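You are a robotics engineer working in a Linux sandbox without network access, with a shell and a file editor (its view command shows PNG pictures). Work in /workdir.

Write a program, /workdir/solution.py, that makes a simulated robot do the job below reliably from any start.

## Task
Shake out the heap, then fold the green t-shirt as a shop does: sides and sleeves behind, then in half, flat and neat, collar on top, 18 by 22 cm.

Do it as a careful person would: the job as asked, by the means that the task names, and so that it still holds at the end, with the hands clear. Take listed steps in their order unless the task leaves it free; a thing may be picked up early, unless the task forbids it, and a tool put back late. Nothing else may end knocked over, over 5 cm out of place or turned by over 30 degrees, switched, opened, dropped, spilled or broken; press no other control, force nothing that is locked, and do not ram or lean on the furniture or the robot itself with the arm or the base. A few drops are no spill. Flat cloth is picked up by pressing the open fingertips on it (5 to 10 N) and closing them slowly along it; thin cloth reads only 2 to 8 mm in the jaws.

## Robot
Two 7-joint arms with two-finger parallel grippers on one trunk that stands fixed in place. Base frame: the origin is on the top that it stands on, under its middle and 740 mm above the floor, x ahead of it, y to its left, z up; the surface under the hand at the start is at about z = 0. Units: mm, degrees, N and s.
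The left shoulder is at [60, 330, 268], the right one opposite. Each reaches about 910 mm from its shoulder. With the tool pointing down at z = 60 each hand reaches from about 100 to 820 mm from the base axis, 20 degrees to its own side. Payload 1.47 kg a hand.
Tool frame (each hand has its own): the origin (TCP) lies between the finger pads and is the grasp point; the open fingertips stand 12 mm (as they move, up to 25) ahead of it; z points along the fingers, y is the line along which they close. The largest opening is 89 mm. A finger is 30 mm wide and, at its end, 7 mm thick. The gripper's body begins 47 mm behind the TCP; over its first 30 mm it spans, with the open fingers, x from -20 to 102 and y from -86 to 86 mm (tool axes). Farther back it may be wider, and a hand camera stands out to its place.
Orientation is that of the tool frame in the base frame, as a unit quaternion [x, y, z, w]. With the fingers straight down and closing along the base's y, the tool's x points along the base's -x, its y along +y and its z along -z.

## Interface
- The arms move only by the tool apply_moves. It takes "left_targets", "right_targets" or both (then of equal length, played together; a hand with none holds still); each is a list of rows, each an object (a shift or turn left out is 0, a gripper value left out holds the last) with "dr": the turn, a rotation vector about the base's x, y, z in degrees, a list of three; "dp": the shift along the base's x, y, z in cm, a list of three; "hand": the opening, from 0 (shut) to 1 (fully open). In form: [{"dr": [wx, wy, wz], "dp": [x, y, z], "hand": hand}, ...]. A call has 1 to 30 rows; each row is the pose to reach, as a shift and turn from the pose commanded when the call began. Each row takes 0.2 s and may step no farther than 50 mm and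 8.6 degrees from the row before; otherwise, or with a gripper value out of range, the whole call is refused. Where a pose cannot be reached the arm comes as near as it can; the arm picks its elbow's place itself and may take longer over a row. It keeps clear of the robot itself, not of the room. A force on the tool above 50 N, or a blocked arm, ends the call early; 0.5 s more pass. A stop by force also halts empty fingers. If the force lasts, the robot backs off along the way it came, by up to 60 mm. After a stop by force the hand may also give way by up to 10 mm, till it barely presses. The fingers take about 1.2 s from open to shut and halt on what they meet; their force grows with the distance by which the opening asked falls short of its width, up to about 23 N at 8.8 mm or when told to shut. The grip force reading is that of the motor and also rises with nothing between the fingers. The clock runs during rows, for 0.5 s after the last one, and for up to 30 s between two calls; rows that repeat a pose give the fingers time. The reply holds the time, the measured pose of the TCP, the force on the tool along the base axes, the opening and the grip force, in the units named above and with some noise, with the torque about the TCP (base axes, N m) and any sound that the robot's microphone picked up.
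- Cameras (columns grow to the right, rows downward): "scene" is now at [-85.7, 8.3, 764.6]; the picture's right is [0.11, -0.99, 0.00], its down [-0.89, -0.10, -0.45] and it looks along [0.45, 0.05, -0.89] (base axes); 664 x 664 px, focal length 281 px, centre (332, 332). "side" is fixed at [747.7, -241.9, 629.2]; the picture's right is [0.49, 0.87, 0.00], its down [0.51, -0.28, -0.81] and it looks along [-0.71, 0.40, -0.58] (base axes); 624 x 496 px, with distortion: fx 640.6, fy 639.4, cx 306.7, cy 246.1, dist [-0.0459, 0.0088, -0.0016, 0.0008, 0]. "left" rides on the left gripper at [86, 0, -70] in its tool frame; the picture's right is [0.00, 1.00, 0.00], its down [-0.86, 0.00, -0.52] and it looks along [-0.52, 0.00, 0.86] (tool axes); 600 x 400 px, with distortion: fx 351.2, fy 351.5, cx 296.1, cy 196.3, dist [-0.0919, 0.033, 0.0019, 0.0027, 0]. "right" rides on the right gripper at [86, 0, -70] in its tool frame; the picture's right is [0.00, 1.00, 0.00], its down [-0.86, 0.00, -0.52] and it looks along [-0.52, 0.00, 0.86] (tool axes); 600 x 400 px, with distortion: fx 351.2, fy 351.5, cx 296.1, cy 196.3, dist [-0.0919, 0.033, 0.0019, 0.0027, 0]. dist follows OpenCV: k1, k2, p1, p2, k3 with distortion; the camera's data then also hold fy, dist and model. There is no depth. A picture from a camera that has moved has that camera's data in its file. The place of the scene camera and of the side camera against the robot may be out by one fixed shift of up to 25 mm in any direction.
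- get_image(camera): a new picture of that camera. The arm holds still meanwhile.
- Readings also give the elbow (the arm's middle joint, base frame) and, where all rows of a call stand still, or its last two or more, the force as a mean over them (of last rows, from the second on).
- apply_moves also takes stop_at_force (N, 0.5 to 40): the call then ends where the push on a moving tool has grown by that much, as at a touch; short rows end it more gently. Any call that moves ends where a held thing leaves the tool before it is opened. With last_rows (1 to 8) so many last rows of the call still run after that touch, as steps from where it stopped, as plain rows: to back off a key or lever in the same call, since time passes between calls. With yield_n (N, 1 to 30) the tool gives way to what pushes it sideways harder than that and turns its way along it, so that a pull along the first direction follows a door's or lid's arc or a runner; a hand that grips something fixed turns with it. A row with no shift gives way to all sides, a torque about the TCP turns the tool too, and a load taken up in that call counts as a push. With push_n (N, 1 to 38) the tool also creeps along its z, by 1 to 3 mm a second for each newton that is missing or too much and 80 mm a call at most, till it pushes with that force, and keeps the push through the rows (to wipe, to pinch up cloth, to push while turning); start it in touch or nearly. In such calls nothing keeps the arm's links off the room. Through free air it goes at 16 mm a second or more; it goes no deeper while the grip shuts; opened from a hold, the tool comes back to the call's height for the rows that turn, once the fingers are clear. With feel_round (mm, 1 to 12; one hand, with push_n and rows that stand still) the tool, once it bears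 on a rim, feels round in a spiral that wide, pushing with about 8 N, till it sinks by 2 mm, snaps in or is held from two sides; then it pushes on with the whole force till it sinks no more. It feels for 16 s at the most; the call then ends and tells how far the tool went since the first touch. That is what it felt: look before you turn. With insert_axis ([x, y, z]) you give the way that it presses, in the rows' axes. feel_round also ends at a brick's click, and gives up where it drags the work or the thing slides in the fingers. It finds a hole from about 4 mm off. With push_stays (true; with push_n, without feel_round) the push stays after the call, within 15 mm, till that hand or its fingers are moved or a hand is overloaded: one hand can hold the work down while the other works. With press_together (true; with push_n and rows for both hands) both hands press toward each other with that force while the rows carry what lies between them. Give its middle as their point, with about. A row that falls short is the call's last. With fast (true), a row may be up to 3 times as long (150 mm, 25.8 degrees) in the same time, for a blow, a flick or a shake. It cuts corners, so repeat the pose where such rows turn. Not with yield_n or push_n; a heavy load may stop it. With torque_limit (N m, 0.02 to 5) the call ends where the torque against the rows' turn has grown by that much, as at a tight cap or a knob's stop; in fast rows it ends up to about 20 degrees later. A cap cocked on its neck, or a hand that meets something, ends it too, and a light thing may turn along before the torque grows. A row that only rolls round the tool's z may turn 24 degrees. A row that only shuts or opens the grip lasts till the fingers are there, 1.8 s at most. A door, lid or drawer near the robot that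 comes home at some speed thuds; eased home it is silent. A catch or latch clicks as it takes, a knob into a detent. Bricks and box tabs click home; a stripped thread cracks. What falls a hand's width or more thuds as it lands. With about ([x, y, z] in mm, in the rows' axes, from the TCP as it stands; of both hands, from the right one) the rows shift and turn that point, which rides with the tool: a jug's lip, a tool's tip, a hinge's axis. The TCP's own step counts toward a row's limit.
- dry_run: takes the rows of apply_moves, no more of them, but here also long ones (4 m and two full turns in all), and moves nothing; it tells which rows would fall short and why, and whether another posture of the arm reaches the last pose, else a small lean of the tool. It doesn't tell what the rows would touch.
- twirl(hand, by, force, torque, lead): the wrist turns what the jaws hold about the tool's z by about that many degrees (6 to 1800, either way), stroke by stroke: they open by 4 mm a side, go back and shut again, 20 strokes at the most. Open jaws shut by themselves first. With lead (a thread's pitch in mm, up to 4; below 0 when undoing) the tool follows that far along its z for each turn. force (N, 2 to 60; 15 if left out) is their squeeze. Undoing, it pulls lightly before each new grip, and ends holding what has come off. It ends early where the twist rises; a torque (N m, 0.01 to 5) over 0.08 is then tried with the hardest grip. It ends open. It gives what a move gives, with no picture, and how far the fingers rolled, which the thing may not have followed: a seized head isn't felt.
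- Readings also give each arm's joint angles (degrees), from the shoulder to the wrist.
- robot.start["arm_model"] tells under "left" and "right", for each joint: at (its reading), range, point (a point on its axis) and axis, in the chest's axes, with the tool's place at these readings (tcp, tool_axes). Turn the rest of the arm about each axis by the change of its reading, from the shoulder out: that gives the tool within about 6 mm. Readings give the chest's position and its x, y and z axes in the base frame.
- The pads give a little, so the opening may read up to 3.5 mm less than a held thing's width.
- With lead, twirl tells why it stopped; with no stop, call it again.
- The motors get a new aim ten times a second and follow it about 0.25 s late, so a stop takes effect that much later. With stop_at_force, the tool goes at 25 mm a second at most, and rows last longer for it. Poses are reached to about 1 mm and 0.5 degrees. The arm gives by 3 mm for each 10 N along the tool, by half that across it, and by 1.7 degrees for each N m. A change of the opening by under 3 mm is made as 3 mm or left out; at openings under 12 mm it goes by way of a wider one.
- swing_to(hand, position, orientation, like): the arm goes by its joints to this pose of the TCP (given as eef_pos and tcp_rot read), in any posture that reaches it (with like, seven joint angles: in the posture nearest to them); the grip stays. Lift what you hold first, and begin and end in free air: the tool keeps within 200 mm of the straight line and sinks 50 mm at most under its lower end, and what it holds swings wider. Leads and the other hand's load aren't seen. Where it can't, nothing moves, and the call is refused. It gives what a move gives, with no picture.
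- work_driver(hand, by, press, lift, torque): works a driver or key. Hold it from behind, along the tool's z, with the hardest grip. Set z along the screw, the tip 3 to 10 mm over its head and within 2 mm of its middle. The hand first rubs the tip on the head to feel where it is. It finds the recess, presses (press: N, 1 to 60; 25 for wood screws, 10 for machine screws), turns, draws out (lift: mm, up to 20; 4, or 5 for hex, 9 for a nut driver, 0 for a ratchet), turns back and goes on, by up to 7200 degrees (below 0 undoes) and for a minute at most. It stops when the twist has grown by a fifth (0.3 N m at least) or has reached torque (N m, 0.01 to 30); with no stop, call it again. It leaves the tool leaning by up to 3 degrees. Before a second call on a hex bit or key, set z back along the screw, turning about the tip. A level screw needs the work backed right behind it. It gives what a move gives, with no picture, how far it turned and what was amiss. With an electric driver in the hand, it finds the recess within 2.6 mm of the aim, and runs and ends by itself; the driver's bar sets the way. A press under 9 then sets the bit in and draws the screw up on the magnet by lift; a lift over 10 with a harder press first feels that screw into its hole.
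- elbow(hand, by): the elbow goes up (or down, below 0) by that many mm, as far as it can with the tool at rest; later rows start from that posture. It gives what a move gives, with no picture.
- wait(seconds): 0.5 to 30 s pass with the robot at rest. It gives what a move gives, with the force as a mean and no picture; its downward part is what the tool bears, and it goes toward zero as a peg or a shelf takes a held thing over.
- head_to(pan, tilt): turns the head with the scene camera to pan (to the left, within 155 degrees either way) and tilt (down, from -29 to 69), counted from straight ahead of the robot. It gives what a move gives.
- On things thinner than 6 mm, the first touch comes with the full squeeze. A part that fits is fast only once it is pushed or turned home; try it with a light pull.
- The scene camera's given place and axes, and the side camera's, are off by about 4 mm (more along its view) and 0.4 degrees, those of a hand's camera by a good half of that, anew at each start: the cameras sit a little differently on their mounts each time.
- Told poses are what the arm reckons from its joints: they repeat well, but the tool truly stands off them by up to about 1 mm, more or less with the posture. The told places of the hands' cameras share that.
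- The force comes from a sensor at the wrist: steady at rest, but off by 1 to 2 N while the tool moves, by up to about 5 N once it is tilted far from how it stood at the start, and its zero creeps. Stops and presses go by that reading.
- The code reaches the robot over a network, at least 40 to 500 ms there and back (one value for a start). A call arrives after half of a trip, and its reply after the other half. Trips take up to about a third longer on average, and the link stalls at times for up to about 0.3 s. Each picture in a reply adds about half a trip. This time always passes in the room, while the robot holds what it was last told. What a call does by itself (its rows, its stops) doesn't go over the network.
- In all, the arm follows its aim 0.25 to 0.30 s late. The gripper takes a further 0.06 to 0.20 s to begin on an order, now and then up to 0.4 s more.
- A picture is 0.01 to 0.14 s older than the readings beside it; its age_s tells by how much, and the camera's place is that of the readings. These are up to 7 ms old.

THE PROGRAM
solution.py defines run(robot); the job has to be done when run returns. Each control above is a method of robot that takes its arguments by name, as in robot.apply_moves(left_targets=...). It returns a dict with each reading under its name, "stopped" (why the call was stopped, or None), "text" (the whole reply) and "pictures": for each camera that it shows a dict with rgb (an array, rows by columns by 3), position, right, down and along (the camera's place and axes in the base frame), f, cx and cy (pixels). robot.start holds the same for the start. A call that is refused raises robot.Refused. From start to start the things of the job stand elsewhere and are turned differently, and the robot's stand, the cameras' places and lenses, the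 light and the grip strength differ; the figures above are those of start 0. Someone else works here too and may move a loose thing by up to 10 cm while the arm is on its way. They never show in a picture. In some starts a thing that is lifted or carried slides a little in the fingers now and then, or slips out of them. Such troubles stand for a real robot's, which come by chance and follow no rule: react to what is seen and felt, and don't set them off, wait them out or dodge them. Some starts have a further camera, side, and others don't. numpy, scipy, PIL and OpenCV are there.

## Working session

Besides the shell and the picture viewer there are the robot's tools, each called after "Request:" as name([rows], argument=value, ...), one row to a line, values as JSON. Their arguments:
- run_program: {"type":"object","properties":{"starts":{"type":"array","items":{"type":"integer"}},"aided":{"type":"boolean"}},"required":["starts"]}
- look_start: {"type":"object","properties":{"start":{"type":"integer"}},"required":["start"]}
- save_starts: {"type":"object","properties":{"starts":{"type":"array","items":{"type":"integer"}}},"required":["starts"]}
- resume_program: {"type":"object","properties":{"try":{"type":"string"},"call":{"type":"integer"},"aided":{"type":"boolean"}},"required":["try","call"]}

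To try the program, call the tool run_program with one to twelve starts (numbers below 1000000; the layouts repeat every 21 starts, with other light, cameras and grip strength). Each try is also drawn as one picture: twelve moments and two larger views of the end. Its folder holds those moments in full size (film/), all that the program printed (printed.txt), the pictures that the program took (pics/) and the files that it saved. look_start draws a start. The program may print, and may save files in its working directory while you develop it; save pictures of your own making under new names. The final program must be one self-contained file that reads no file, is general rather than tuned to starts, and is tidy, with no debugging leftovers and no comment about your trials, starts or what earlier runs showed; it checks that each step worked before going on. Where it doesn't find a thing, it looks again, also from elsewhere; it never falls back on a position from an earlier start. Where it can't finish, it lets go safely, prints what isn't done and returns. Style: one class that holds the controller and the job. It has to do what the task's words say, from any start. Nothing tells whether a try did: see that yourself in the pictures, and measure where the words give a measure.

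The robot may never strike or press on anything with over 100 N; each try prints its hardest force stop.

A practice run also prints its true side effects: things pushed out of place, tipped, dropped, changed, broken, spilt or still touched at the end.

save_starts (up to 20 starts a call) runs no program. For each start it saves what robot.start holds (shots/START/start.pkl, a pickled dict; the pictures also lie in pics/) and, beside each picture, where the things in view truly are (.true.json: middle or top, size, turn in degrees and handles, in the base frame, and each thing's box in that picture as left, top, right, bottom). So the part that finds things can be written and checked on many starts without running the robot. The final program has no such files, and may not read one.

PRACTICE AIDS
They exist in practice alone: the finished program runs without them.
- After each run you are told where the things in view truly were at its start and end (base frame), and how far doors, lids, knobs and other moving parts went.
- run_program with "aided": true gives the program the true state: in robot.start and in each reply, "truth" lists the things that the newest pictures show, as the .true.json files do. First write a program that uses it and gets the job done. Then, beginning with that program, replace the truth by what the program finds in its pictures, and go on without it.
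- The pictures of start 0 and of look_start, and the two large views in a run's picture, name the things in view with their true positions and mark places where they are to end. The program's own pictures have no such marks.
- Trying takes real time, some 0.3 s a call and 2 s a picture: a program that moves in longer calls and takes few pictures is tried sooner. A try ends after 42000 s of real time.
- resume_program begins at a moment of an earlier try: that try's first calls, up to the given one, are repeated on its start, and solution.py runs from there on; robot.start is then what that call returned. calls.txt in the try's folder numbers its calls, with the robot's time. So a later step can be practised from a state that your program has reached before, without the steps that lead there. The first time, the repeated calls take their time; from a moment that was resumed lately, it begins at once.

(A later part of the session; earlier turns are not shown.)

```bash
cd /workdir && wc -l main.py dev.py && sed -n 1,330p main.py
```

```text
  926 main.py
   69 dev.py
  995 total
"""Shakes out a heaped t-shirt, lays it on its front and folds it as a shop does.

A hand's pose is [x, y, z, yaw, lean_x, lean_y, gap]: the place of the shut fingertips (mm), the way the hand
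camera stands out (degrees from the base's x; the fingers close across it), how far the wrist leans toward x and y
(degrees) and the opening (mm). A step maps hands to poses. The shirt's own axes are across (from its middle line)
and up (from its hem).
"""
import contextlib

import cv2
import numpy as np
from scipy import ndimage, optimize, stats
from scipy.spatial.transform import Rotation

HANDS = ("left", "right")
SIDE = {"left": 1.0, "right": -1.0}
OTHER = {"left": "right", "right": "left"}
TIP = 24.5
FULL_GAP = 89.0
BITE, SPARE = 20.0, 6.0
CELL = 2.0
WIDTH, LENGTH = 180.0, 220.0
PATIENCE_S = 900.0
HALF_OUTLINE = np.array([(0, 0), (158, 0), (160, 250), (197, 243), (243, 332), (140, 386), (55, 424), (0, 415)], float)
HALF_BODY = HALF_OUTLINE[1, 0]
SHIRT_LENGTH = HALF_OUTLINE[:, 1].max()
MAST = np.array([(0, 0, 40, 58), (20, 0, 90, 45), (-80, 0, 780, 60)]
                + [(-15 - 65 * f, 0, 100 + 680 * f, 25) for f in np.linspace(0, 1, 16)], float)


class Trouble(Exception):
    """A step did not work."""


def unit(v):
    return np.asarray(v, float) / max(np.linalg.norm(v), 1e-9)


def heading(v):
    return np.degrees(np.arctan2(v[1], v[0]))


def toward(degrees):
    return np.array([np.cos(np.radians(degrees)), np.sin(np.radians(degrees))])


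def pose(xy, z, yaw=0.0, lean=(0.0, 0.0), gap=0.0):
    return np.array([xy[0], xy[1], z, yaw, lean[0], lean[1], gap], float)


def changed(old, **parts):
    new = old.copy()
    for name, value in parts.items():
        new[{"x": 0, "y": 1, "xy": slice(0, 2), "z": 2, "yaw": 3, "lean": slice(4, 6), "gap": 6}[name]] = value
    return new


def tool_frame(p):
    turn = Rotation.from_rotvec([-p[5], p[4], 0.0], degrees=True) * Rotation.from_euler("zx", [-p[3], 180.0], degrees=True)
    return p[:3] - TIP * turn.as_matrix()[:, 2], turn


def disc(radius):
    return cv2.getStructuringElement(cv2.MORPH_ELLIPSE, (2 * radius + 1, 2 * radius + 1))


def trace(corners, spacing):
    """Evenly spaced points round a polygon."""
    ring = np.vstack([corners, corners[:1]])
    way = np.r_[0.0, np.cumsum(np.linalg.norm(np.diff(ring, axis=0), axis=1))]
    at = np.arange(0.0, way[-1], spacing)
    return np.c_[np.interp(at, way, ring[:, 0]), np.interp(at, way, ring[:, 1])]


class ShirtFolder:
    def __init__(self, robot):
        self.robot = robot
        self.state = robot.start
        chest = np.array(self.state["chest position"], float)
        self.arm = {}
        for hand in HANDS:
            m = self.state["arm_model"][hand]
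            self.arm[hand] = dict(at=np.array(m["at"]), range=np.array(m["range"]), points=np.array(m["point"]) + chest,
                                  axes=np.array([unit(a) for a in m["axis"]]), tcp=np.array(m["tcp"]) + chest,
                                  frame=np.array(m["tool_axes"]).T)
        self.aim = {hand: self.measured(hand) for hand in HANDS}
        self.X, self.Y = np.meshgrid(np.arange(-100.0, 620.0, CELL), np.arange(-480.0, 480.0, CELL), indexing="ij")
        self.table_end = None
        self.cloth = self.print = self.seen = None
        self.cast = {}
        self.tried = []

    # ------------------------------------------------------------ readings

    def joints(self, hand):
        return np.array(self.state[hand + "_joint angles"], float)

    def force(self, hand):
        return np.array(self.state[hand + "_contact_force"], float)

    def holds(self, hand, thickness=0.9):
        return self.aim[hand][6] == 0.0 and self.state[hand + "_gripper_width"] > thickness

    def measured(self, hand):
        tcp = np.array(self.state[hand + "_eef_pos"], float)
        turn = Rotation.from_quat(self.state[hand + "_tcp_rot"])
        along = turn.as_matrix()[:, 2]
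        lean = -unit(along[:2]) * np.degrees(np.arctan2(np.linalg.norm(along[:2]), -along[2]))
        yaw = heading((Rotation.from_rotvec([lean[1], -lean[0], 0.0], degrees=True) * turn).as_matrix()[:, 0])
        rough = heading(tcp - self.arm[hand]["points"][0]) + SIDE[hand] * self.joints(hand)[6]
        yaw += 360.0 * np.round((rough - yaw) / 360.0)
        return np.r_[tcp + TIP * along, yaw, lean, self.state[hand + "_gripper_width"]]

    # ------------------------------------------------------------ arm model

    def forward(self, hand, q):
        """Tool place, tool axes, joint points and joint axes for each posture in q."""
        arm, n = self.arm[hand], len(q)
        turns = Rotation.from_rotvec((np.radians(q - arm["at"])[:, :, None] * arm["axes"]).reshape(-1, 3))
        turns = turns.as_matrix().reshape(n, 7, 3, 3)
        R, t = np.tile(np.eye(3), (n, 1, 1)), np.zeros((n, 3))
        points, axes = np.empty((n, 7, 3)), np.empty((n, 7, 3))
        for k, (point, axis) in enumerate(zip(arm["points"], arm["axes"])):
            points[:, k], axes[:, k] = R @ point + t, R @ axis
            R = R @ turns[:, k]
            t = points[:, k] - R @ point
        return R @ arm["tcp"] + t, R @ arm["frame"], points, axes

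    def solve(self, hand, q, goal, swivel=None):
        """Least joint motion from each posture in q to the goal, and the miss; swivel also moves the elbow."""
        place, turn = tool_frame(goal)
        limits = self.arm[hand]["range"]
        for k in range(9):
            tcp, R, points, axes = self.forward(hand, q)
            miss = np.c_[(place - tcp) / 1000.0, Rotation.from_matrix(turn.as_matrix() @ R.transpose(0, 2, 1)).as_rotvec()]
            if k == 8 or (k and np.abs(miss).max() < 1e-3):
                return q, np.linalg.norm(miss, axis=1) * 1000.0
            Jt = np.concatenate([np.cross(axes, tcp[:, None] - points) / 1000.0, axes], axis=2)
            J = Jt.transpose(0, 2, 1)
            step = np.degrees((Jt @ np.linalg.solve(J @ Jt + 1e-5 * np.eye(6), miss[:, :, None]))[:, :, 0])
            step *= np.minimum(1.0, 15.0 / (np.abs(step).max(axis=1, keepdims=True) + 1e-9))
            if k == 0 and swivel is not None:
                free = np.linalg.svd(J)[2][:, -1]
                moved = (np.cross(axes[:, :3], points[:, 3:4] - points[:, :3]) * free[:, :3, None]).sum(axis=1)
                outward = np.cross(points[:, 4] - points[:, 1], points[:, 3] - points[:, 1])
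                step += free * (np.sign((moved * outward).sum(axis=1)) * swivel)[:, None]
            q = np.clip(q + step, limits[:, 0], limits[:, 1])

    def room(self, hand, q):
        """How far the elbow keeps inside its own space over the table, and the joints inside their ranges."""
        _, _, points, axes = self.forward(hand, q)
        elbow, axis = points[:, 3], axes[:, 3]
        bulk = 105.0 * np.abs(axis) + 48.0 * np.sqrt(np.maximum(1.0 - axis ** 2, 0.0))
        aside, limits = SIDE[hand] * elbow[:, 1], self.arm[hand]["range"]
        return np.minimum.reduce([465.0 - aside - bulk[:, 1], elbow[:, 0] - bulk[:, 0] + 185.0, 0.25 * (aside - 140.0),
                                  80.0 * (0.55 - np.abs(axis[:, 2])), 5.0 * np.minimum(q - limits[:, 0], limits[:, 1] - q).min(axis=1)])

    def body(self, hand, q):
        """Balls (x, y, z, radius) that cover the arm in each posture; the first six are its column."""
        tcp, R, p, a = self.forward(hand, q)
        x, y, z = R.transpose(2, 0, 1)
        forearm = a[:, 4] * np.sign((a[:, 4] * (p[:, 4] - p[:, 3])).sum(axis=1))[:, None]
        links = [(p[:, 1] * [1, 1, 0], p[:, 1], 58), (p[:, 1], p[:, 3], 52), (p[:, 3] - 55 * a[:, 3], p[:, 3] + 55 * a[:, 3], 50),
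                 (p[:, 4] - 340 * forearm, p[:, 4], 46), (p[:, 4], tcp - 247 * z, 48), (tcp - 247 * z, tcp - 85 * z, 42),
                 (tcp - 70 * z, tcp - 70 * z + 82 * x, 25), (tcp - 45 * z - 48 * y, tcp - 45 * z + 48 * y, 22),
                 (tcp - 45 * z, tcp + 5 * z, 22)]
        return np.stack([np.c_[start + (end - start) * f, np.full(len(q), radius)]
                         for start, end, radius in links for f in np.linspace(0, 1, 6)], axis=1)

    @staticmethod
    def clearance(first, second):
        a, b = first[..., :3], second[..., :3]
        square = (a * a).sum(axis=-1)[..., :, None] + (b * b).sum(axis=-1)[..., None, :] - 2.0 * a @ b.swapaxes(-1, -2)
        return (np.sqrt(np.maximum(square, 0.0)) - first[..., :, None, 3] - second[..., None, :, 3]).min(axis=(-1, -2))

    def follow(self, hand, q, poses):
        """Leads each posture in q through the poses; gives its balls and its margin at every one."""
        track, misses = [q], [np.zeros(len(q))]
        for last, goal in zip(poses[:-1], poses[1:]):
            q, miss = (q, misses[-1]) if (last == goal)[:6].all() else self.solve(hand, q, goal)
            track.append(q)
            misses.append(miss)
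        q = np.vstack(track)
        balls = self.body(hand, q)
        moving = balls[:, 6:]
        margin = np.minimum.reduce([
            40.0 - 3.0 * np.concatenate(misses), self.room(hand, q) + 15.0, self.clearance(moving, MAST) - 3.0,
            self.clearance(balls[:, 30:], balls[0, :6]) - 3.0,
            (np.minimum(625.0 - moving[..., 0], 485.0 - np.abs(moving[..., 1])) - moving[..., 3]).min(axis=1)])
        return balls.reshape(len(track), -1, *balls.shape[1:]), margin.reshape(len(track), -1)

    def rows(self, steps, speed, turn):
        """For each hand its poses from now on, at most speed mm and turn degrees apart."""
        rows = {hand: [self.aim[hand]] for hand in HANDS}
        for step in steps:
            change = {hand: p - rows[hand][-1] for hand, p in step.items()}
            n = max(int(np.ceil(max((np.linalg.norm(d[:3]) + 0.45 * np.linalg.norm(d[4:6])) / speed,
                                    np.linalg.norm(d[3:6]) / turn, 1e-6))) for d in change.values())
            for hand, poses in rows.items():
                poses += [step[hand] - change[hand] * (n - k) / n if hand in step else poses[-1] for k in range(1, n + 1)]
        return rows

    def shortfall(self, steps):
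        """By how much the steps would take an arm too near the other, the mast or the bounds of its space."""
        rows = self.rows(steps, 35.0, 15.0)
        (left, left_margin), (right, right_margin) = (self.follow(hand, self.joints(hand)[None], rows[hand]) for hand in HANDS)
        margins = np.hstack([left_margin, right_margin, self.clearance(left, right) - 8.0])
        return (np.minimum(0.0, margins[0] - 3.0) - margins.min(axis=0)).max()

    # ------------------------------------------------------------ motion

    def call(self, name, **arguments):
        try:
            self.state = getattr(self.robot, name)(**arguments)
        except self.robot.Refused as refusal:
            raise Trouble("a move was refused: %s" % refusal)
        return self.state

    def swing(self, hand, goal, q):
        """Swings the arm to the goal in the posture nearest to q; tells whether there was a way."""
        place, turn = tool_frame(goal)
        try:
            stopped = self.call("swing_to", hand=hand, position=place.tolist(), orientation=turn.as_quat().tolist(), like=q.tolist())["stopped"]
        except Trouble:
            return False
        self.aim[hand] = np.r_[(self.measured(hand) if stopped else goal)[:6], self.aim[hand][6]]
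        if stopped:
            raise Trouble(stopped)
        return True

    def prepare(self, steps):
        """Swivels the elbows first if the coming steps would leave them too little room."""
        rows = self.rows(steps, 35.0, 15.0)
        now = {hand: self.follow(hand, self.joints(hand)[None], rows[hand]) for hand in HANDS}
        for hand in sorted(HANDS, key=lambda h: now[h][1].min()):
            other = now[OTHER[hand]][0]
            if min(now[hand][1].min(), self.clearance(now[hand][0], other).min() - 2.0) >= 16.0:
                continue
            chain, fits = [np.tile(self.joints(hand), (2, 1))], [np.ones(2, bool)]
            for _ in range(12):
                pair, miss = self.solve(hand, chain[-1], self.aim[hand], swivel=np.array([7.0, -7.0]))
                chain.append(pair)
                fits.append(fits[-1] & (miss < 3.0))
            options = np.vstack(chain)
            balls, margin = self.follow(hand, options, rows[hand])
            margin = np.minimum(margin, self.clearance(balls, other) - 8.0)
            fits = np.concatenate(fits) & (np.minimum.accumulate(margin[0].reshape(-1, 2)).ravel() >= min(margin[0, 0] - 3.0, 0.0))
            margin = np.where(fits, margin.min(axis=0), -np.inf)
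            best = np.argmax(np.minimum(margin, 40.0) - 0.08 * np.abs(options - options[0]).max(axis=1))
            if margin[best] > max(margin[0] + 5.0, -40.0):
                stride = 8 if self.aim[hand][2] < 80.0 or self.holds(hand) else 14
                for q in options[best:1:-stride][::-1]:
                    if not self.swing(hand, self.aim[hand], q):
                        break
                now[hand] = self.follow(hand, self.joints(hand)[None], rows[hand])

    def move(self, steps, speed=45.0, rest=0, **options):
        """Plays the steps at speed mm a row, with rest still rows at the end."""
        if self.shortfall(steps) > 0.0:
            self.prepare(steps)
            if self.shortfall(steps) > 0.0:
                raise Trouble("the arms have too little room for a move")
        fast = speed > 49.0
        rows = self.rows(steps, speed, 18.0 if fast else 8.0)
        rows = {hand: poses[1:] + poses[-1:] * rest for hand, poses in rows.items() if any(hand in step for step in steps)}
        if fast:
            options["fast"] = True
        while len(next(iter(rows.values()))):
            count = min([30] + [k for hand in rows for k, p in enumerate(rows[hand]) if np.abs(p - self.aim[hand])[3:6].sum() > 170.0])
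            for hand in rows:
                place0, turn0 = tool_frame(self.aim[hand])
                frames = [(tool_frame(p), p[6]) for p in rows[hand][:count]]
                options[hand + "_targets"] = [{"dp": ((place - place0) / 10.0).tolist(), "hand": float(np.clip(gap / FULL_GAP, 0, 1)),
                                               "dr": (turn * turn0.inv()).as_rotvec(degrees=True).tolist()} for (place, turn), gap in frames]
            stopped = self.call("apply_moves", **options)["stopped"]
            for hand in rows:
                self.aim[hand], rows[hand] = rows[hand][:count][-1].copy(), rows[hand][count:]
            if stopped:
                for hand in HANDS:
                    self.aim[hand][:6] = self.measured(hand)[:6]
                if "stop_at_force" in options and "left the tool" not in stopped:
                    return
                raise Trouble(stopped)

    def eased(self, hand, p):
        """The pose, leaning away from the arm's own column as far as the elbow needs."""
        out = p[:2] - self.arm[hand]["points"][0, :2]
        need = np.interp(p[2], (0, 40, 100, 200, 300, 400, 480), (228, 255, 300, 340, 345, 310, 250))
        way = unit(unit(out) + (1.0, 0.0))
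        lean = p[4:6].copy()
        while np.linalg.norm(out + 4.5 * lean) < need and np.linalg.norm(lean) < 38.0:
            lean += 0.5 * way
        return changed(p, lean=lean)

    def route(self, steps, start=None):
        """The steps cut into short ones, each leaning as the elbows need."""
        last, route = dict(start or self.aim), []
        for step in steps:
            n = max(int(np.ceil(max(np.linalg.norm((p - last[hand])[:3]) / 80.0, 1e-6))) for hand, p in step.items())
            route += [{hand: self.eased(hand, p + (last[hand] - p) * (n - k) / n) for hand, p in step.items()} for k in range(1, n + 1)]
            last.update(step)
        return route

    def travel(self, steps, speed=95.0, then=(), rest=0):
        route = self.route(steps)
        self.prepare(route + list(then))
        self.move(route, speed, rest)

    @staticmethod
    def look_pose(hand):
        return pose((430.0, 170.0 * SIDE[hand]), 430.0)

    def get_ready(self):
        """Swings both arms over the table with their elbows tucked in; one that is in the other's way goes first."""
        waiting = sorted(HANDS, key=lambda hand: SIDE[hand] * self.aim[hand][1])
        tucked = np.array([[0.0, -10.0, 20.0, 90.0, 3.0, 100.0, 20.0]])
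        for _ in HANDS:
            waiting = [hand for hand in waiting
                       if not self.swing(hand, self.look_pose(hand), self.solve(hand, tucked, self.look_pose(hand))[0][0])]

    def withdraw(self, hands):
        """Takes empty hands up to where they look down on the table, together or else one after the other."""
        ways = {}
        for hand in hands:
            p, home = self.aim[hand], self.look_pose(hand)
            if np.abs(p - home)[:6].max() > 1.0 or p[6]:
                ways[hand] = changed(p + 0.3 * (home - p), x=max(p[0], 0.6 * p[0] + 0.4 * home[0]), z=max(p[2], 170.0), gap=p[6]), home
        if ways:
            orders = [[{hand: way[k] for hand, way in ways.items()} for k in (0, 1)]]
            orders += [[{hand: p} for hand in order for p in ways[hand]] for order in (list(ways), list(ways)[::-1])]
```

```bash
cd /workdir && sed -n 330,720p main.py
```

```text
            orders += [[{hand: p} for hand in order for p in ways[hand]] for order in (list(ways), list(ways)[::-1])]
            self.travel(min(orders, key=lambda steps: max(self.shortfall(self.route(steps)), 0.0)))

    # ------------------------------------------------------------ gripping

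    def grip_pose(self, hand, edge, inward, bite, like=None):
        """A pose on the table whose fingers take this bite of the cloth's edge, with a yaw near like."""
        like = -40.0 * SIDE[hand] if like is None else like
        yaw = like + (heading(inward) - like) % 180.0 - 90.0
        xy = edge + (bite - SPARE) / 2.0 * inward
        out, tilt = xy - self.arm[hand]["points"][0, :2], toward(yaw)
        lean = np.clip((236.0 - np.linalg.norm(out)) / (4.5 * max(abs(tilt @ unit(out)), 0.1)), 0.0, 20.0)
        return pose(xy, 0.0, yaw, lean * tilt * np.sign(tilt @ out), bite + SPARE)

    def pinch(self, grips, edges=(), then=(), hover=40.0, high=None, tries=3):
        """Presses the open fingertips on the cloth and closes them along it; gives the poses in which they took it.

        Each hand in edges first looks where the edge lies that it faces from outside along the given way.
        A hand that gets less than two layers takes a wider bite.
        """
        taken = {hand: changed(p, z=p[2] + 1.2 + 0.26 * abs(p[4:6] @ toward(p[3]))) for hand, p in grips.items()}
        high = high or {hand: changed(p, z=hover + 110.0, x=max(p[0], 0.5 * p[0] + 170.0)) for hand, p in grips.items()}
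        self.travel([high, {hand: changed(p, z=hover) for hand, p in grips.items()}], then=[taken] + list(then))
        self.prepare([taken] + list(then))
        down = dict(taken)
        for attempt in range(tries):
            if attempt:
                for hand, p in down.items():
                    p[:2] += 4.0 * edges[hand] if hand in edges else 0.0
                    p[6] += 8.0
                opened = {hand: changed(self.aim[hand], gap=p[6]) for hand, p in down.items()}
                self.move([opened, opened, {hand: changed(p, z=hover) for hand, p in down.items()}])
            for hand in [hand for hand in down if hand in edges]:
                down[hand][:2] += self.edge_error(hand, down[hand], edges[hand]) * edges[hand]
            free = {hand: self.force(hand)[2] for hand in down}
            self.move([{hand: changed(p, z=18.0) for hand, p in down.items()}, down], speed=22.0, rest=1)
            pressed = {hand: changed(p, z=p[2] - np.clip(0.35 * (7.5 - self.force(hand)[2] + free[hand]), -10.0, 3.0)) for hand, p in down.items()}
            self.move([pressed, {hand: changed(p, gap=0.0) for hand, p in pressed.items()}])
            down = {hand: p for hand, p in down.items() if not self.holds(hand, 1.5)}
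            if not down:
                break
        self.confirm(grips)
        return taken

    def confirm(self, hands):
        for hand in hands:
            if not self.holds(hand):
                raise Trouble("the %s hand holds no cloth" % hand)

    def release(self, away, gap=40.0):
        """Opens the hands, strokes each along its shift, which lays the held edge flat, and lifts it."""
        opened = {hand: changed(self.aim[hand], gap=gap) for hand in away}
        steps = [opened, opened]
        for share, rise in ((0.8, 0.0), (1.0, 40.0)):
            steps.append({hand: self.eased(hand, changed(p, xy=p[:2] + share * np.array(away[hand]), z=p[2] + rise)) for hand, p in opened.items()})
        self.move(steps, speed=30.0)

    def put_down(self):
        """Lays whatever is held on the table and takes both hands away."""
        holding = [hand for hand in HANDS if self.holds(hand)]
        try:
            if any(self.aim[hand][2] > 130.0 for hand in holding):
                for hand in set(HANDS) - set(holding):
                    self.release({hand: (0.0, 0.0)})
                    self.withdraw([hand])
                    self.step_aside(hand)
                middle = np.mean([self.aim[hand][:2] for hand in holding], axis=0)
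                over = {hand: changed(self.aim[hand], xy=(300.0, 0.0) + self.aim[hand][:2] - middle, lean=(0, 0)) for hand in holding}
                self.travel([over, {hand: changed(p, z=60.0) for hand, p in over.items()}], speed=60.0)
            self.release(dict.fromkeys(HANDS, (0.0, 0.0)))
            self.withdraw(HANDS)
        except Trouble:
            rise = {hand: np.clip(150.0 - self.aim[hand][2], 0.0, 120.0) for hand in HANDS}
            self.call("apply_moves", **{hand + "_targets": [{"dp": [0.0, 0.0, k * rise[hand] / 30.0], "hand": 0.5} for k in (0, 0, 1, 2, 3)]
                                        for hand in HANDS})
            self.aim = {hand: self.measured(hand) for hand in HANDS}
            self.get_ready()

    # ------------------------------------------------------------ vision

    def picture(self, camera):
        return dict(self.robot.get_image(camera=camera)["pictures"][camera], name=camera)

    @staticmethod
    def project(picture, points):
        d = points - np.asarray(picture["position"])
        depth = d @ np.asarray(picture["along"])
        ahead = depth > 1.0
        depth = np.where(ahead, depth, 1.0)
        x, y = d @ np.asarray(picture["right"]) / depth, d @ np.asarray(picture["down"]) / depth
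        if picture.get("dist") is not None:
            k1, k2, p1, p2, k3 = picture["dist"]
            r2 = x * x + y * y
            ahead &= r2 < 2.5
            s = 1 + r2 * (k1 + r2 * (k2 + r2 * k3))
            x, y = x * s + 2 * p1 * x * y + p2 * (r2 + 2 * x * x), y * s + p1 * (r2 + 2 * y * y) + 2 * p2 * x * y
        u, v = picture["f"] * x + picture["cx"], picture.get("fy", picture["f"]) * y + picture["cy"]
        return np.where(ahead, u, -9.0).astype(np.float32), np.where(ahead, v, -9.0).astype(np.float32)

    def tints(self, picture, points):
        """Green against red and against blue at the points, counted from the table's grey, and which points show."""
        light = np.log(cv2.GaussianBlur(picture["rgb"].astype(np.float32), (0, 0), 0.7) + 8.0)
        tint = np.dstack([light[..., 1] - light[..., 0], light[..., 1] - light[..., 2]])
        height, width = tint.shape[:2]

        def sample(places):
            u, v = self.project(picture, places)
            return cv2.remap(tint, u, v, cv2.INTER_LINEAR), (u > 1) & (v > 1) & (u < width - 2) & (v < height - 2)

        table, shown = sample(np.dstack(np.meshgrid(np.arange(100.0, 400.0, 8.0), np.arange(-380.0, 380.0, 8.0), [0.0])))
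        grey = shown & (np.abs(table).max(axis=2) < 0.14)
        if grey.sum() > 800:
            self.cast.setdefault(picture["name"], np.median(table[grey], axis=0))
        values, shown = sample(points)
        return values - self.cast.get(picture["name"], 0.0), shown

    @staticmethod
    def green(tint):
        a, b = tint[..., 0], tint[..., 1]
        return (0.83 * a + 0.56 * b > 0.17) & (b > 0.25 * a) & (a > 0.5 * b)

    @staticmethod
    def printed(tint, green):
        """Where the chest print lies: a pale patch with green dots."""
        greenness = np.ascontiguousarray(tint[..., 0])
        dots = cv2.morphologyEx(greenness, cv2.MORPH_TOPHAT, disc(4)) > 0.1
        dots &= (ndimage.uniform_filter(green.astype(float), 9) < 0.6) & (np.abs(ndimage.uniform_filter(tint[..., 1], 9) - 0.1) < 0.12)
        core = cv2.morphologyEx(cv2.morphologyEx(dots.astype(np.uint8), cv2.MORPH_CLOSE, disc(8)), cv2.MORPH_OPEN, disc(4))
        return (cv2.morphologyEx(core | green, cv2.MORPH_CLOSE, disc(14)) & cv2.dilate(core, disc(14)) & (core | ~green)) > 0

    @staticmethod
    def largest(mask):
        labels, n = ndimage.label(ndimage.binary_opening(mask))
        return labels == 1 + np.argmax(np.bincount(labels.ravel(), minlength=2)[1:])

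    def survey(self, hands=HANDS):
        """Looks down on the shirt with the cameras of these hands, if need be again from farther in and aside."""
        self.withdraw(hands)
        if not self.map_cloth(hands):
            self.travel([{hand: pose((370.0, 270.0 * SIDE[hand]), 450.0) for hand in hands}])
            if not self.map_cloth(hands):
                raise Trouble("the shirt is not in sight")
            self.withdraw(hands)

    def map_cloth(self, hands):
        """Maps the cloth and its print on the table; tells whether there is any."""
        grid = np.dstack([self.X, self.Y, np.full_like(self.X, 3.0)])
        cloth, self.seen = np.ones(self.X.shape, bool), np.zeros(self.X.shape, bool)
        bare, self.print = np.zeros(self.X.shape, bool), np.zeros(self.X.shape, bool)
        for hand in hands:
            picture = self.picture(hand)
            tint, shown = self.tints(picture, grid)
            place, turn = tool_frame(self.aim[hand])
            fingers = [(x, s * y, z) for x, y, z in ((18, 13, 28), (20, 40, -20), (20, 60, -45)) for s in (-1, 1)]
            hidden = np.zeros(picture["rgb"].shape[:2], np.uint8)
            rim = np.c_[self.project(picture, place + turn.apply(fingers))]
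            cv2.fillConvexPoly(hidden, cv2.convexHull(rim.astype(np.int32)), 1)
            shown &= cv2.remap(hidden, *self.project(picture, grid), cv2.INTER_NEAREST) == 0
            green = self.green(tint)
            printed = self.printed(tint, green) & shown
            cloth &= green | printed | ~shown
            self.print |= printed
            bare |= shown & (np.abs(tint).max(axis=2) < 0.2)
            self.seen |= shown
        cloth &= self.seen
        if self.table_end is None:
            beyond = ((bare | cloth)[:, np.abs(self.Y[0]) < 350.0].mean(axis=1) < 0.4) & (self.X[:, 0] > 300.0)
            self.table_end = self.X[np.argmax(beyond), 0] - 3.0
        self.seen &= self.X < self.table_end
        self.cloth = ndimage.binary_fill_holes(self.largest(ndimage.binary_closing(cloth & self.seen, iterations=2)))
        self.print &= self.cloth
        return self.cloth.sum() * CELL ** 2 > 4000.0

    def edge_error(self, hand, grip, inward):
        """How much farther in than expected the hovering hand sees the cloth's edge."""
        sideways = np.array([-inward[1], inward[0]])
        along, beside = np.meshgrid(np.arange(-24.0, 40.0), np.arange(-10.0, 11.0))
        places = grip[:2] + (along[..., None] + SPARE - grip[6] / 2.0) * inward + beside[..., None] * sideways
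        tint, shown = self.tints(self.picture(hand), np.dstack([places, np.full_like(along, 4.0)]))
        green = ndimage.binary_opening(self.green(tint) & shown, np.ones((1, 6)))
        error = np.median(np.where(green.any(axis=1), along[0, green.argmax(axis=1)], np.inf))
        if abs(error) > 22.0:
            raise Trouble("the shirt's edge is not where it was seen")
        return error

    def cloth_points(self):
        return np.c_[self.X[self.cloth], self.Y[self.cloth]]

    def rim(self):
        """The cloth's outline as a ring of points."""
        ring = max(cv2.findContours(self.cloth.astype(np.uint8), cv2.RETR_EXTERNAL, cv2.CHAIN_APPROX_NONE)[0], key=len)[:, 0]
        return trace(np.c_[self.X[ring[:, 1], 0], self.Y[0, ring[:, 0]]], 3.0)

    def tips(self, radius=30.0):
        """Corners of the outline: each one's place, its way into the cloth and the share of cloth round it."""
        ring, points = self.rim(), self.cloth_points()
        around = disc(int(radius / CELL)).astype(np.float32)
        share = cv2.filter2D((self.cloth | ~self.seen).astype(np.float32), -1, around / around.sum())
        share[cv2.dilate(self.print.astype(np.uint8), disc(10)) > 0] = 1.0
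        share = ndimage.map_coordinates(share, ((ring - (self.X[0, 0], self.Y[0, 0])) / CELL).T, order=1)
        found = np.flatnonzero((share == ndimage.minimum_filter1d(share, 21, mode="wrap")) & (share < 0.44))
        return [(ring[k], unit(points[np.linalg.norm(points - ring[k], axis=1) < 1.3 * radius].mean(axis=0) - ring[k]), share[k]) for k in found]

    def find_hem(self, slack=4.0):
        """The two hem corners and the way from the hem into the shirt, if they lie free and toward the robot."""
        ring, best = self.rim(), (np.inf, None)
        holders = [self.aim[hand][:2] for hand in HANDS if self.holds(hand)]
        tips = [tip for tip in self.tips() if tip[2] < 0.38 + slack / 200.0 and all(np.linalg.norm(tip[0] - xy) > 90.0 for xy in holders)]
        for k, (a, into_a, _) in enumerate(tips):
            for b, into_b, _ in tips[:k]:
                span, along = np.linalg.norm(b - a), unit(b - a)
                up = np.array([-along[1], along[0]])
                up *= np.sign(up @ (into_a + into_b))
                askew = abs(heading(up))
                if askew > 20.0 + slack or abs(span - 2.0 * HALF_BODY + 6.0) > 21.0 + slack:
                    continue
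                hem, sides = (np.linalg.norm(line[:, None] - ring[None], axis=2).min(axis=1) for line in (
                    np.linspace(a, b, 16), np.vstack([np.linspace(corner, corner + 75.0 * up, 6) for corner in (a, b)])))
                doubt = hem.mean() + sides.mean()
                if hem.max() < np.interp(askew, (6.0, 14.0), (26.0, 15.0)) + slack and sides.max() < 22.0 + slack and doubt < best[0]:
                    best = (doubt, (a, b, up))
        return best[1]

    def hanging(self):
        """The cloth between the hands as the head sees it: how deep it hangs, and the area of print."""
        x, _, z = (self.aim["left"] + self.aim["right"])[:3] / 2.0
        Z, Y = np.meshgrid(np.arange(z - 30.0, -30.0, -3.0), np.arange(-360.0, 360.0, 3.0), indexing="ij")
        tint, shown = self.tints(self.picture("scene"), np.dstack([np.full_like(Z, x), Y, Z]))
        green = self.green(tint) & shown & (Y > self.aim["right"][1] - 130.0) & (Y < self.aim["left"][1] + 130.0)
        cloth = ndimage.binary_fill_holes(self.largest(ndimage.binary_closing(green, iterations=3)))
        if cloth.sum() < 1000:
            raise Trouble("no shirt hangs from the hands")
        return z - Z[cloth].min(), 9.0 * (cloth & ~green).sum()

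    def locate(self, near):
        """Fits the shirt's outline to cloth that is folded in up to the near line; gives origin, axes and the body's misfit."""
        distance = CELL * (ndimage.distance_transform_edt(~self.cloth) - ndimage.distance_transform_edt(self.cloth))
        sure = ndimage.binary_erosion(self.seen, iterations=5)
        outline = trace(np.vstack([HALF_OUTLINE, HALF_OUTLINE[-2:0:-1] * (-1.0, 1.0)]), 8.0)
        outline = outline[(outline[:, 0] > (near + 20.0 if near > -HALF_BODY else near - 5.0)) & (outline[:, 0] < HALF_BODY + 5.0)]
        points = self.cloth_points()
        hem = np.percentile(points[:, 1], 99)
        side = points[np.argsort(np.abs(points[:, 1] - hem + 150.0))[:3000], 0].min()

        def axes(angle):
            return np.array([toward(angle), toward(angle - 90.0)])

        def sample(image, fit):
            cells = ((fit[:2] + outline @ axes(fit[2]) - (self.X[0, 0], self.Y[0, 0])) / CELL).T
            return ndimage.map_coordinates(image, cells, order=1, mode="nearest")

        fit = np.array([side - near, hem, 0.0])
        for scale in (25.0, 5.0):
            shown = sample(sure.astype(float), fit) > 0.5
            fit = optimize.least_squares(lambda f: sample(distance, f) * shown, fit, loss="cauchy", f_scale=scale,
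                                         x_scale=(1.0, 1.0, 0.3), max_nfev=25).x
        return fit[:2], axes(fit[2]), np.abs(sample(distance, fit))[shown].mean() if shown.sum() > 40 else np.inf

    def rectangle(self):
        """The rectangle round the cloth: its middle, its axes (across, up), its size and the share of it that is filled."""
        points = self.cloth_points()
        middle, _, angle = cv2.minAreaRect(points.astype(np.float32))
        axes = np.array([toward((angle + 45.0) % 90.0 - 45.0), toward((angle + 45.0) % 90.0 - 135.0)])
        size = np.ptp(points @ axes.T, axis=0)
        return np.array(middle), axes, size, len(points) * CELL ** 2 / np.prod(size + CELL)

    @staticmethod
    def extent(own, way, places):
        """How far points in the shirt's axes reach along one of these axes, either way, at places on the other."""
        beside = own[:, int(way[0] != 0)]
        return np.array([(own[np.abs(beside - place) < 2.5] @ way).max(initial=-999.0) for place in places])

    # ------------------------------------------------------------ shaking out

    def shake(self, hands, drop):
        up = {hand: self.aim[hand] for hand in hands}
        down = {hand: changed(p, z=p[2] - drop) for hand, p in up.items()}
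        self.move([down, down, up, up] * 2, speed=140.0, rest=3)
        self.confirm(hands)

    def pair(self, middle, z, span, turn=0.0, leans=((0, 0), (0, 0)), yaws=(-90.0, 90.0)):
        """A step with the hands span apart round a middle, their line turned from the base's y."""
        return {hand: pose(middle + SIDE[hand] * span / 2.0 * toward(90.0 + turn), z, yaw + turn, lean)
                for hand, lean, yaw in zip(HANDS, leans, yaws)}

    def pick_up(self):
        """Takes the heap by a tab that sticks out toward the cameras; gives the hand that holds it."""
        choices = []
        for tip, into, share in self.tips():
            doubt = 0.3 * max(into[0], 0.0) + sum(np.linalg.norm(tip - place) < 45.0 for place in self.tried)
            xy = tip + (6.0 + 20.0 * max(into[0], 0.0)) * into
            for hand in HANDS:
                reach = np.linalg.norm(xy - self.arm[hand]["points"][0, :2])
                if np.linalg.norm(xy) > 135.0 and 250.0 < reach < 700.0 and xy[0] < self.table_end - 20.0:
                    choices.append((share + doubt + reach / 5000.0, hand, tip, xy, into))
        if not choices:
            raise Trouble("no edge of the shirt is in reach")
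        _, hand, tip, xy, into = min(choices, key=lambda choice: choice[0])
        self.tried.append(tip)
        self.step_aside(OTHER[hand])
        self.pinch({hand: self.grip_pose(hand, xy, into, 32.0)}, hover=85.0, tries=1)
        self.tried.clear()
        return hand

    def step_aside(self, hand):
        self.travel([{hand: pose((450.0, 310.0 * SIDE[hand]), 330.0)}])

    def trail_from_one(self, hand):
        """Shakes the shirt from one hand and trails it over the table, its lowest corner last."""
        s, p = SIDE[hand], self.aim[hand]
        top = pose((330.0, -70.0 * s), 590.0, 0.0, (-5.0, 35.0 * s))
        self.travel([{hand: changed(p, z=150.0, x=np.clip(p[0], 280.0, 380.0), y=0.5 * p[1], gap=0.0)}, {hand: top}], speed=80.0)
        self.shake([hand], 130.0)
        touch = pose((320.0, -170.0 * s), 480.0, 0.0, (-10.0, 35.0 * s))
        self.travel([{hand: touch}, {hand: pose((320.0, 230.0 * s), 80.0)}], speed=48.0)
        self.confirm([hand])

    def stretch(self):
        """Lifts the shirt with both hands, draws it taut and shakes it; gives the span."""
        span = np.clip(np.linalg.norm(self.aim["left"][:2] - self.aim["right"][:2]), 230.0, 420.0)
        yaws = [np.clip(self.aim[hand][3], *sorted((0.0, -60.0 * SIDE[hand]))) for hand in HANDS]
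        lifted = {hand: changed(self.aim[hand], z=max(self.aim[hand][2], 70.0)) for hand in HANDS}
        self.travel([lifted, self.pair((400.0, 0.0), 490.0, max(0.85 * span, 230.0), yaws=yaws)], speed=80.0)
        self.confirm(HANDS)
        self.move([self.pair((400.0, 0.0), 490.0, 480.0, yaws=yaws)], speed=10.0, stop_at_force=2.5)
        span = self.aim["left"][1] - self.aim["right"][1] - 16.0
        self.move([self.pair((400.0, 0.0), 490.0, span, yaws=yaws)])
        self.shake(HANDS, 110.0)
        return span

    def trail_from_both(self, depth):
        """Trails the hanging shirt away from the robot, so that its lowest part lies flat near the robot."""
        end = min(self.table_end - 40.0, 450.0)
        over, touch = ({hand: changed(self.aim[hand], x=x, z=z) for hand in HANDS} for x, z in ((188.0, depth + 70.0), (213.0, depth - 10.0)))
        away = [{hand: changed(self.aim[hand], x=end, z=z, yaw=0.0, lean=(20.0, 12.0 * SIDE[hand])) for hand in HANDS}
                for z in (max(depth - 10.0 - 0.8 * (end - 213.0), 60.0), 30.0)]
        self.travel([over], speed=60.0, then=self.route([touch] + away, over), rest=2)
        self.travel([touch] + away, speed=42.0)
        self.confirm(HANDS)

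    def take_tail(self, hand, way):
        """Pinches the corner that lies farthest along the given way."""
        holder = self.aim[OTHER[hand]][:2]
        tips = [tip for tip in self.tips() if np.linalg.norm(tip[0] - holder) > 170.0]
        if not tips:
            raise Trouble("no corner of the shirt lies free")
        tip, into, _ = max(tips, key=lambda tip: tip[0] @ way - 150.0 * tip[2])
        self.pinch({hand: self.grip_pose(hand, tip + 3.0 * into, into, 32.0)}, hover=50.0, tries=2)

    def open_up(self):
        """Goes hand over hand to the lowest corner until the shirt hangs by its sleeves and the hem lies free.

        A narrow, deep hang is one by the hem; from there the sleeve at the side is taken instead of the neck.
        """
        hand = self.pick_up()
        self.trail_from_one(hand)
        self.survey([OTHER[hand]])
        self.take_tail(OTHER[hand], np.array([0.0, -SIDE[hand]]))
        for _ in range(10):
            span = self.stretch()
            depth = min(self.hanging()[0], 430.0)
            self.trail_from_both(depth)
            self.release({hand: (10.0, 10.0 * SIDE[hand])})
            self.survey([hand])
            if self.find_hem(slack=0.0):
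                break
            self.take_tail(hand, np.array([-1.0, SIDE[hand] if span < 310.0 and depth > 360.0 else 0.0]))
            hand = OTHER[hand]
        self.put_down()

    def take_hem(self):
        """Pinches both hem corners and lifts the shirt by them; gives the span."""
        a, b, up = self.find_hem()
        if a[1] < b[1]:
            a, b = b, a
        turn = (heading(a - b) + 90.0) % 360.0 - 180.0
        grips = {hand: self.grip_pose(hand, corner - 18.0 * SIDE[hand] * unit(a - b), up, BITE, turn - 90.0 * SIDE[hand])
                 for hand, corner in zip(HANDS, (a, b))}
        span = 2.0 * HALF_BODY - 34.0
        middle = (a + b) / 2.0
        lift = [self.pair(middle + ((380.0, 0.0) - middle) * f, 60.0 + 430.0 * f, span, turn * (1.0 - f)) for f in np.linspace(0, 1, 5)]
        self.pinch(grips, dict.fromkeys(HANDS, up), self.route(lift, grips))
        self.travel(lift, speed=80.0)
        self.confirm(HANDS)
        self.move([self.pair((380.0, 0.0), 530.0, span)])
        self.shake(HANDS, 90.0)
        return span

    def lay_out(self):
        """Lifts the shirt by its hem and lays it across the table, front down, the hem to the left."""
        span = self.take_hem()
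```

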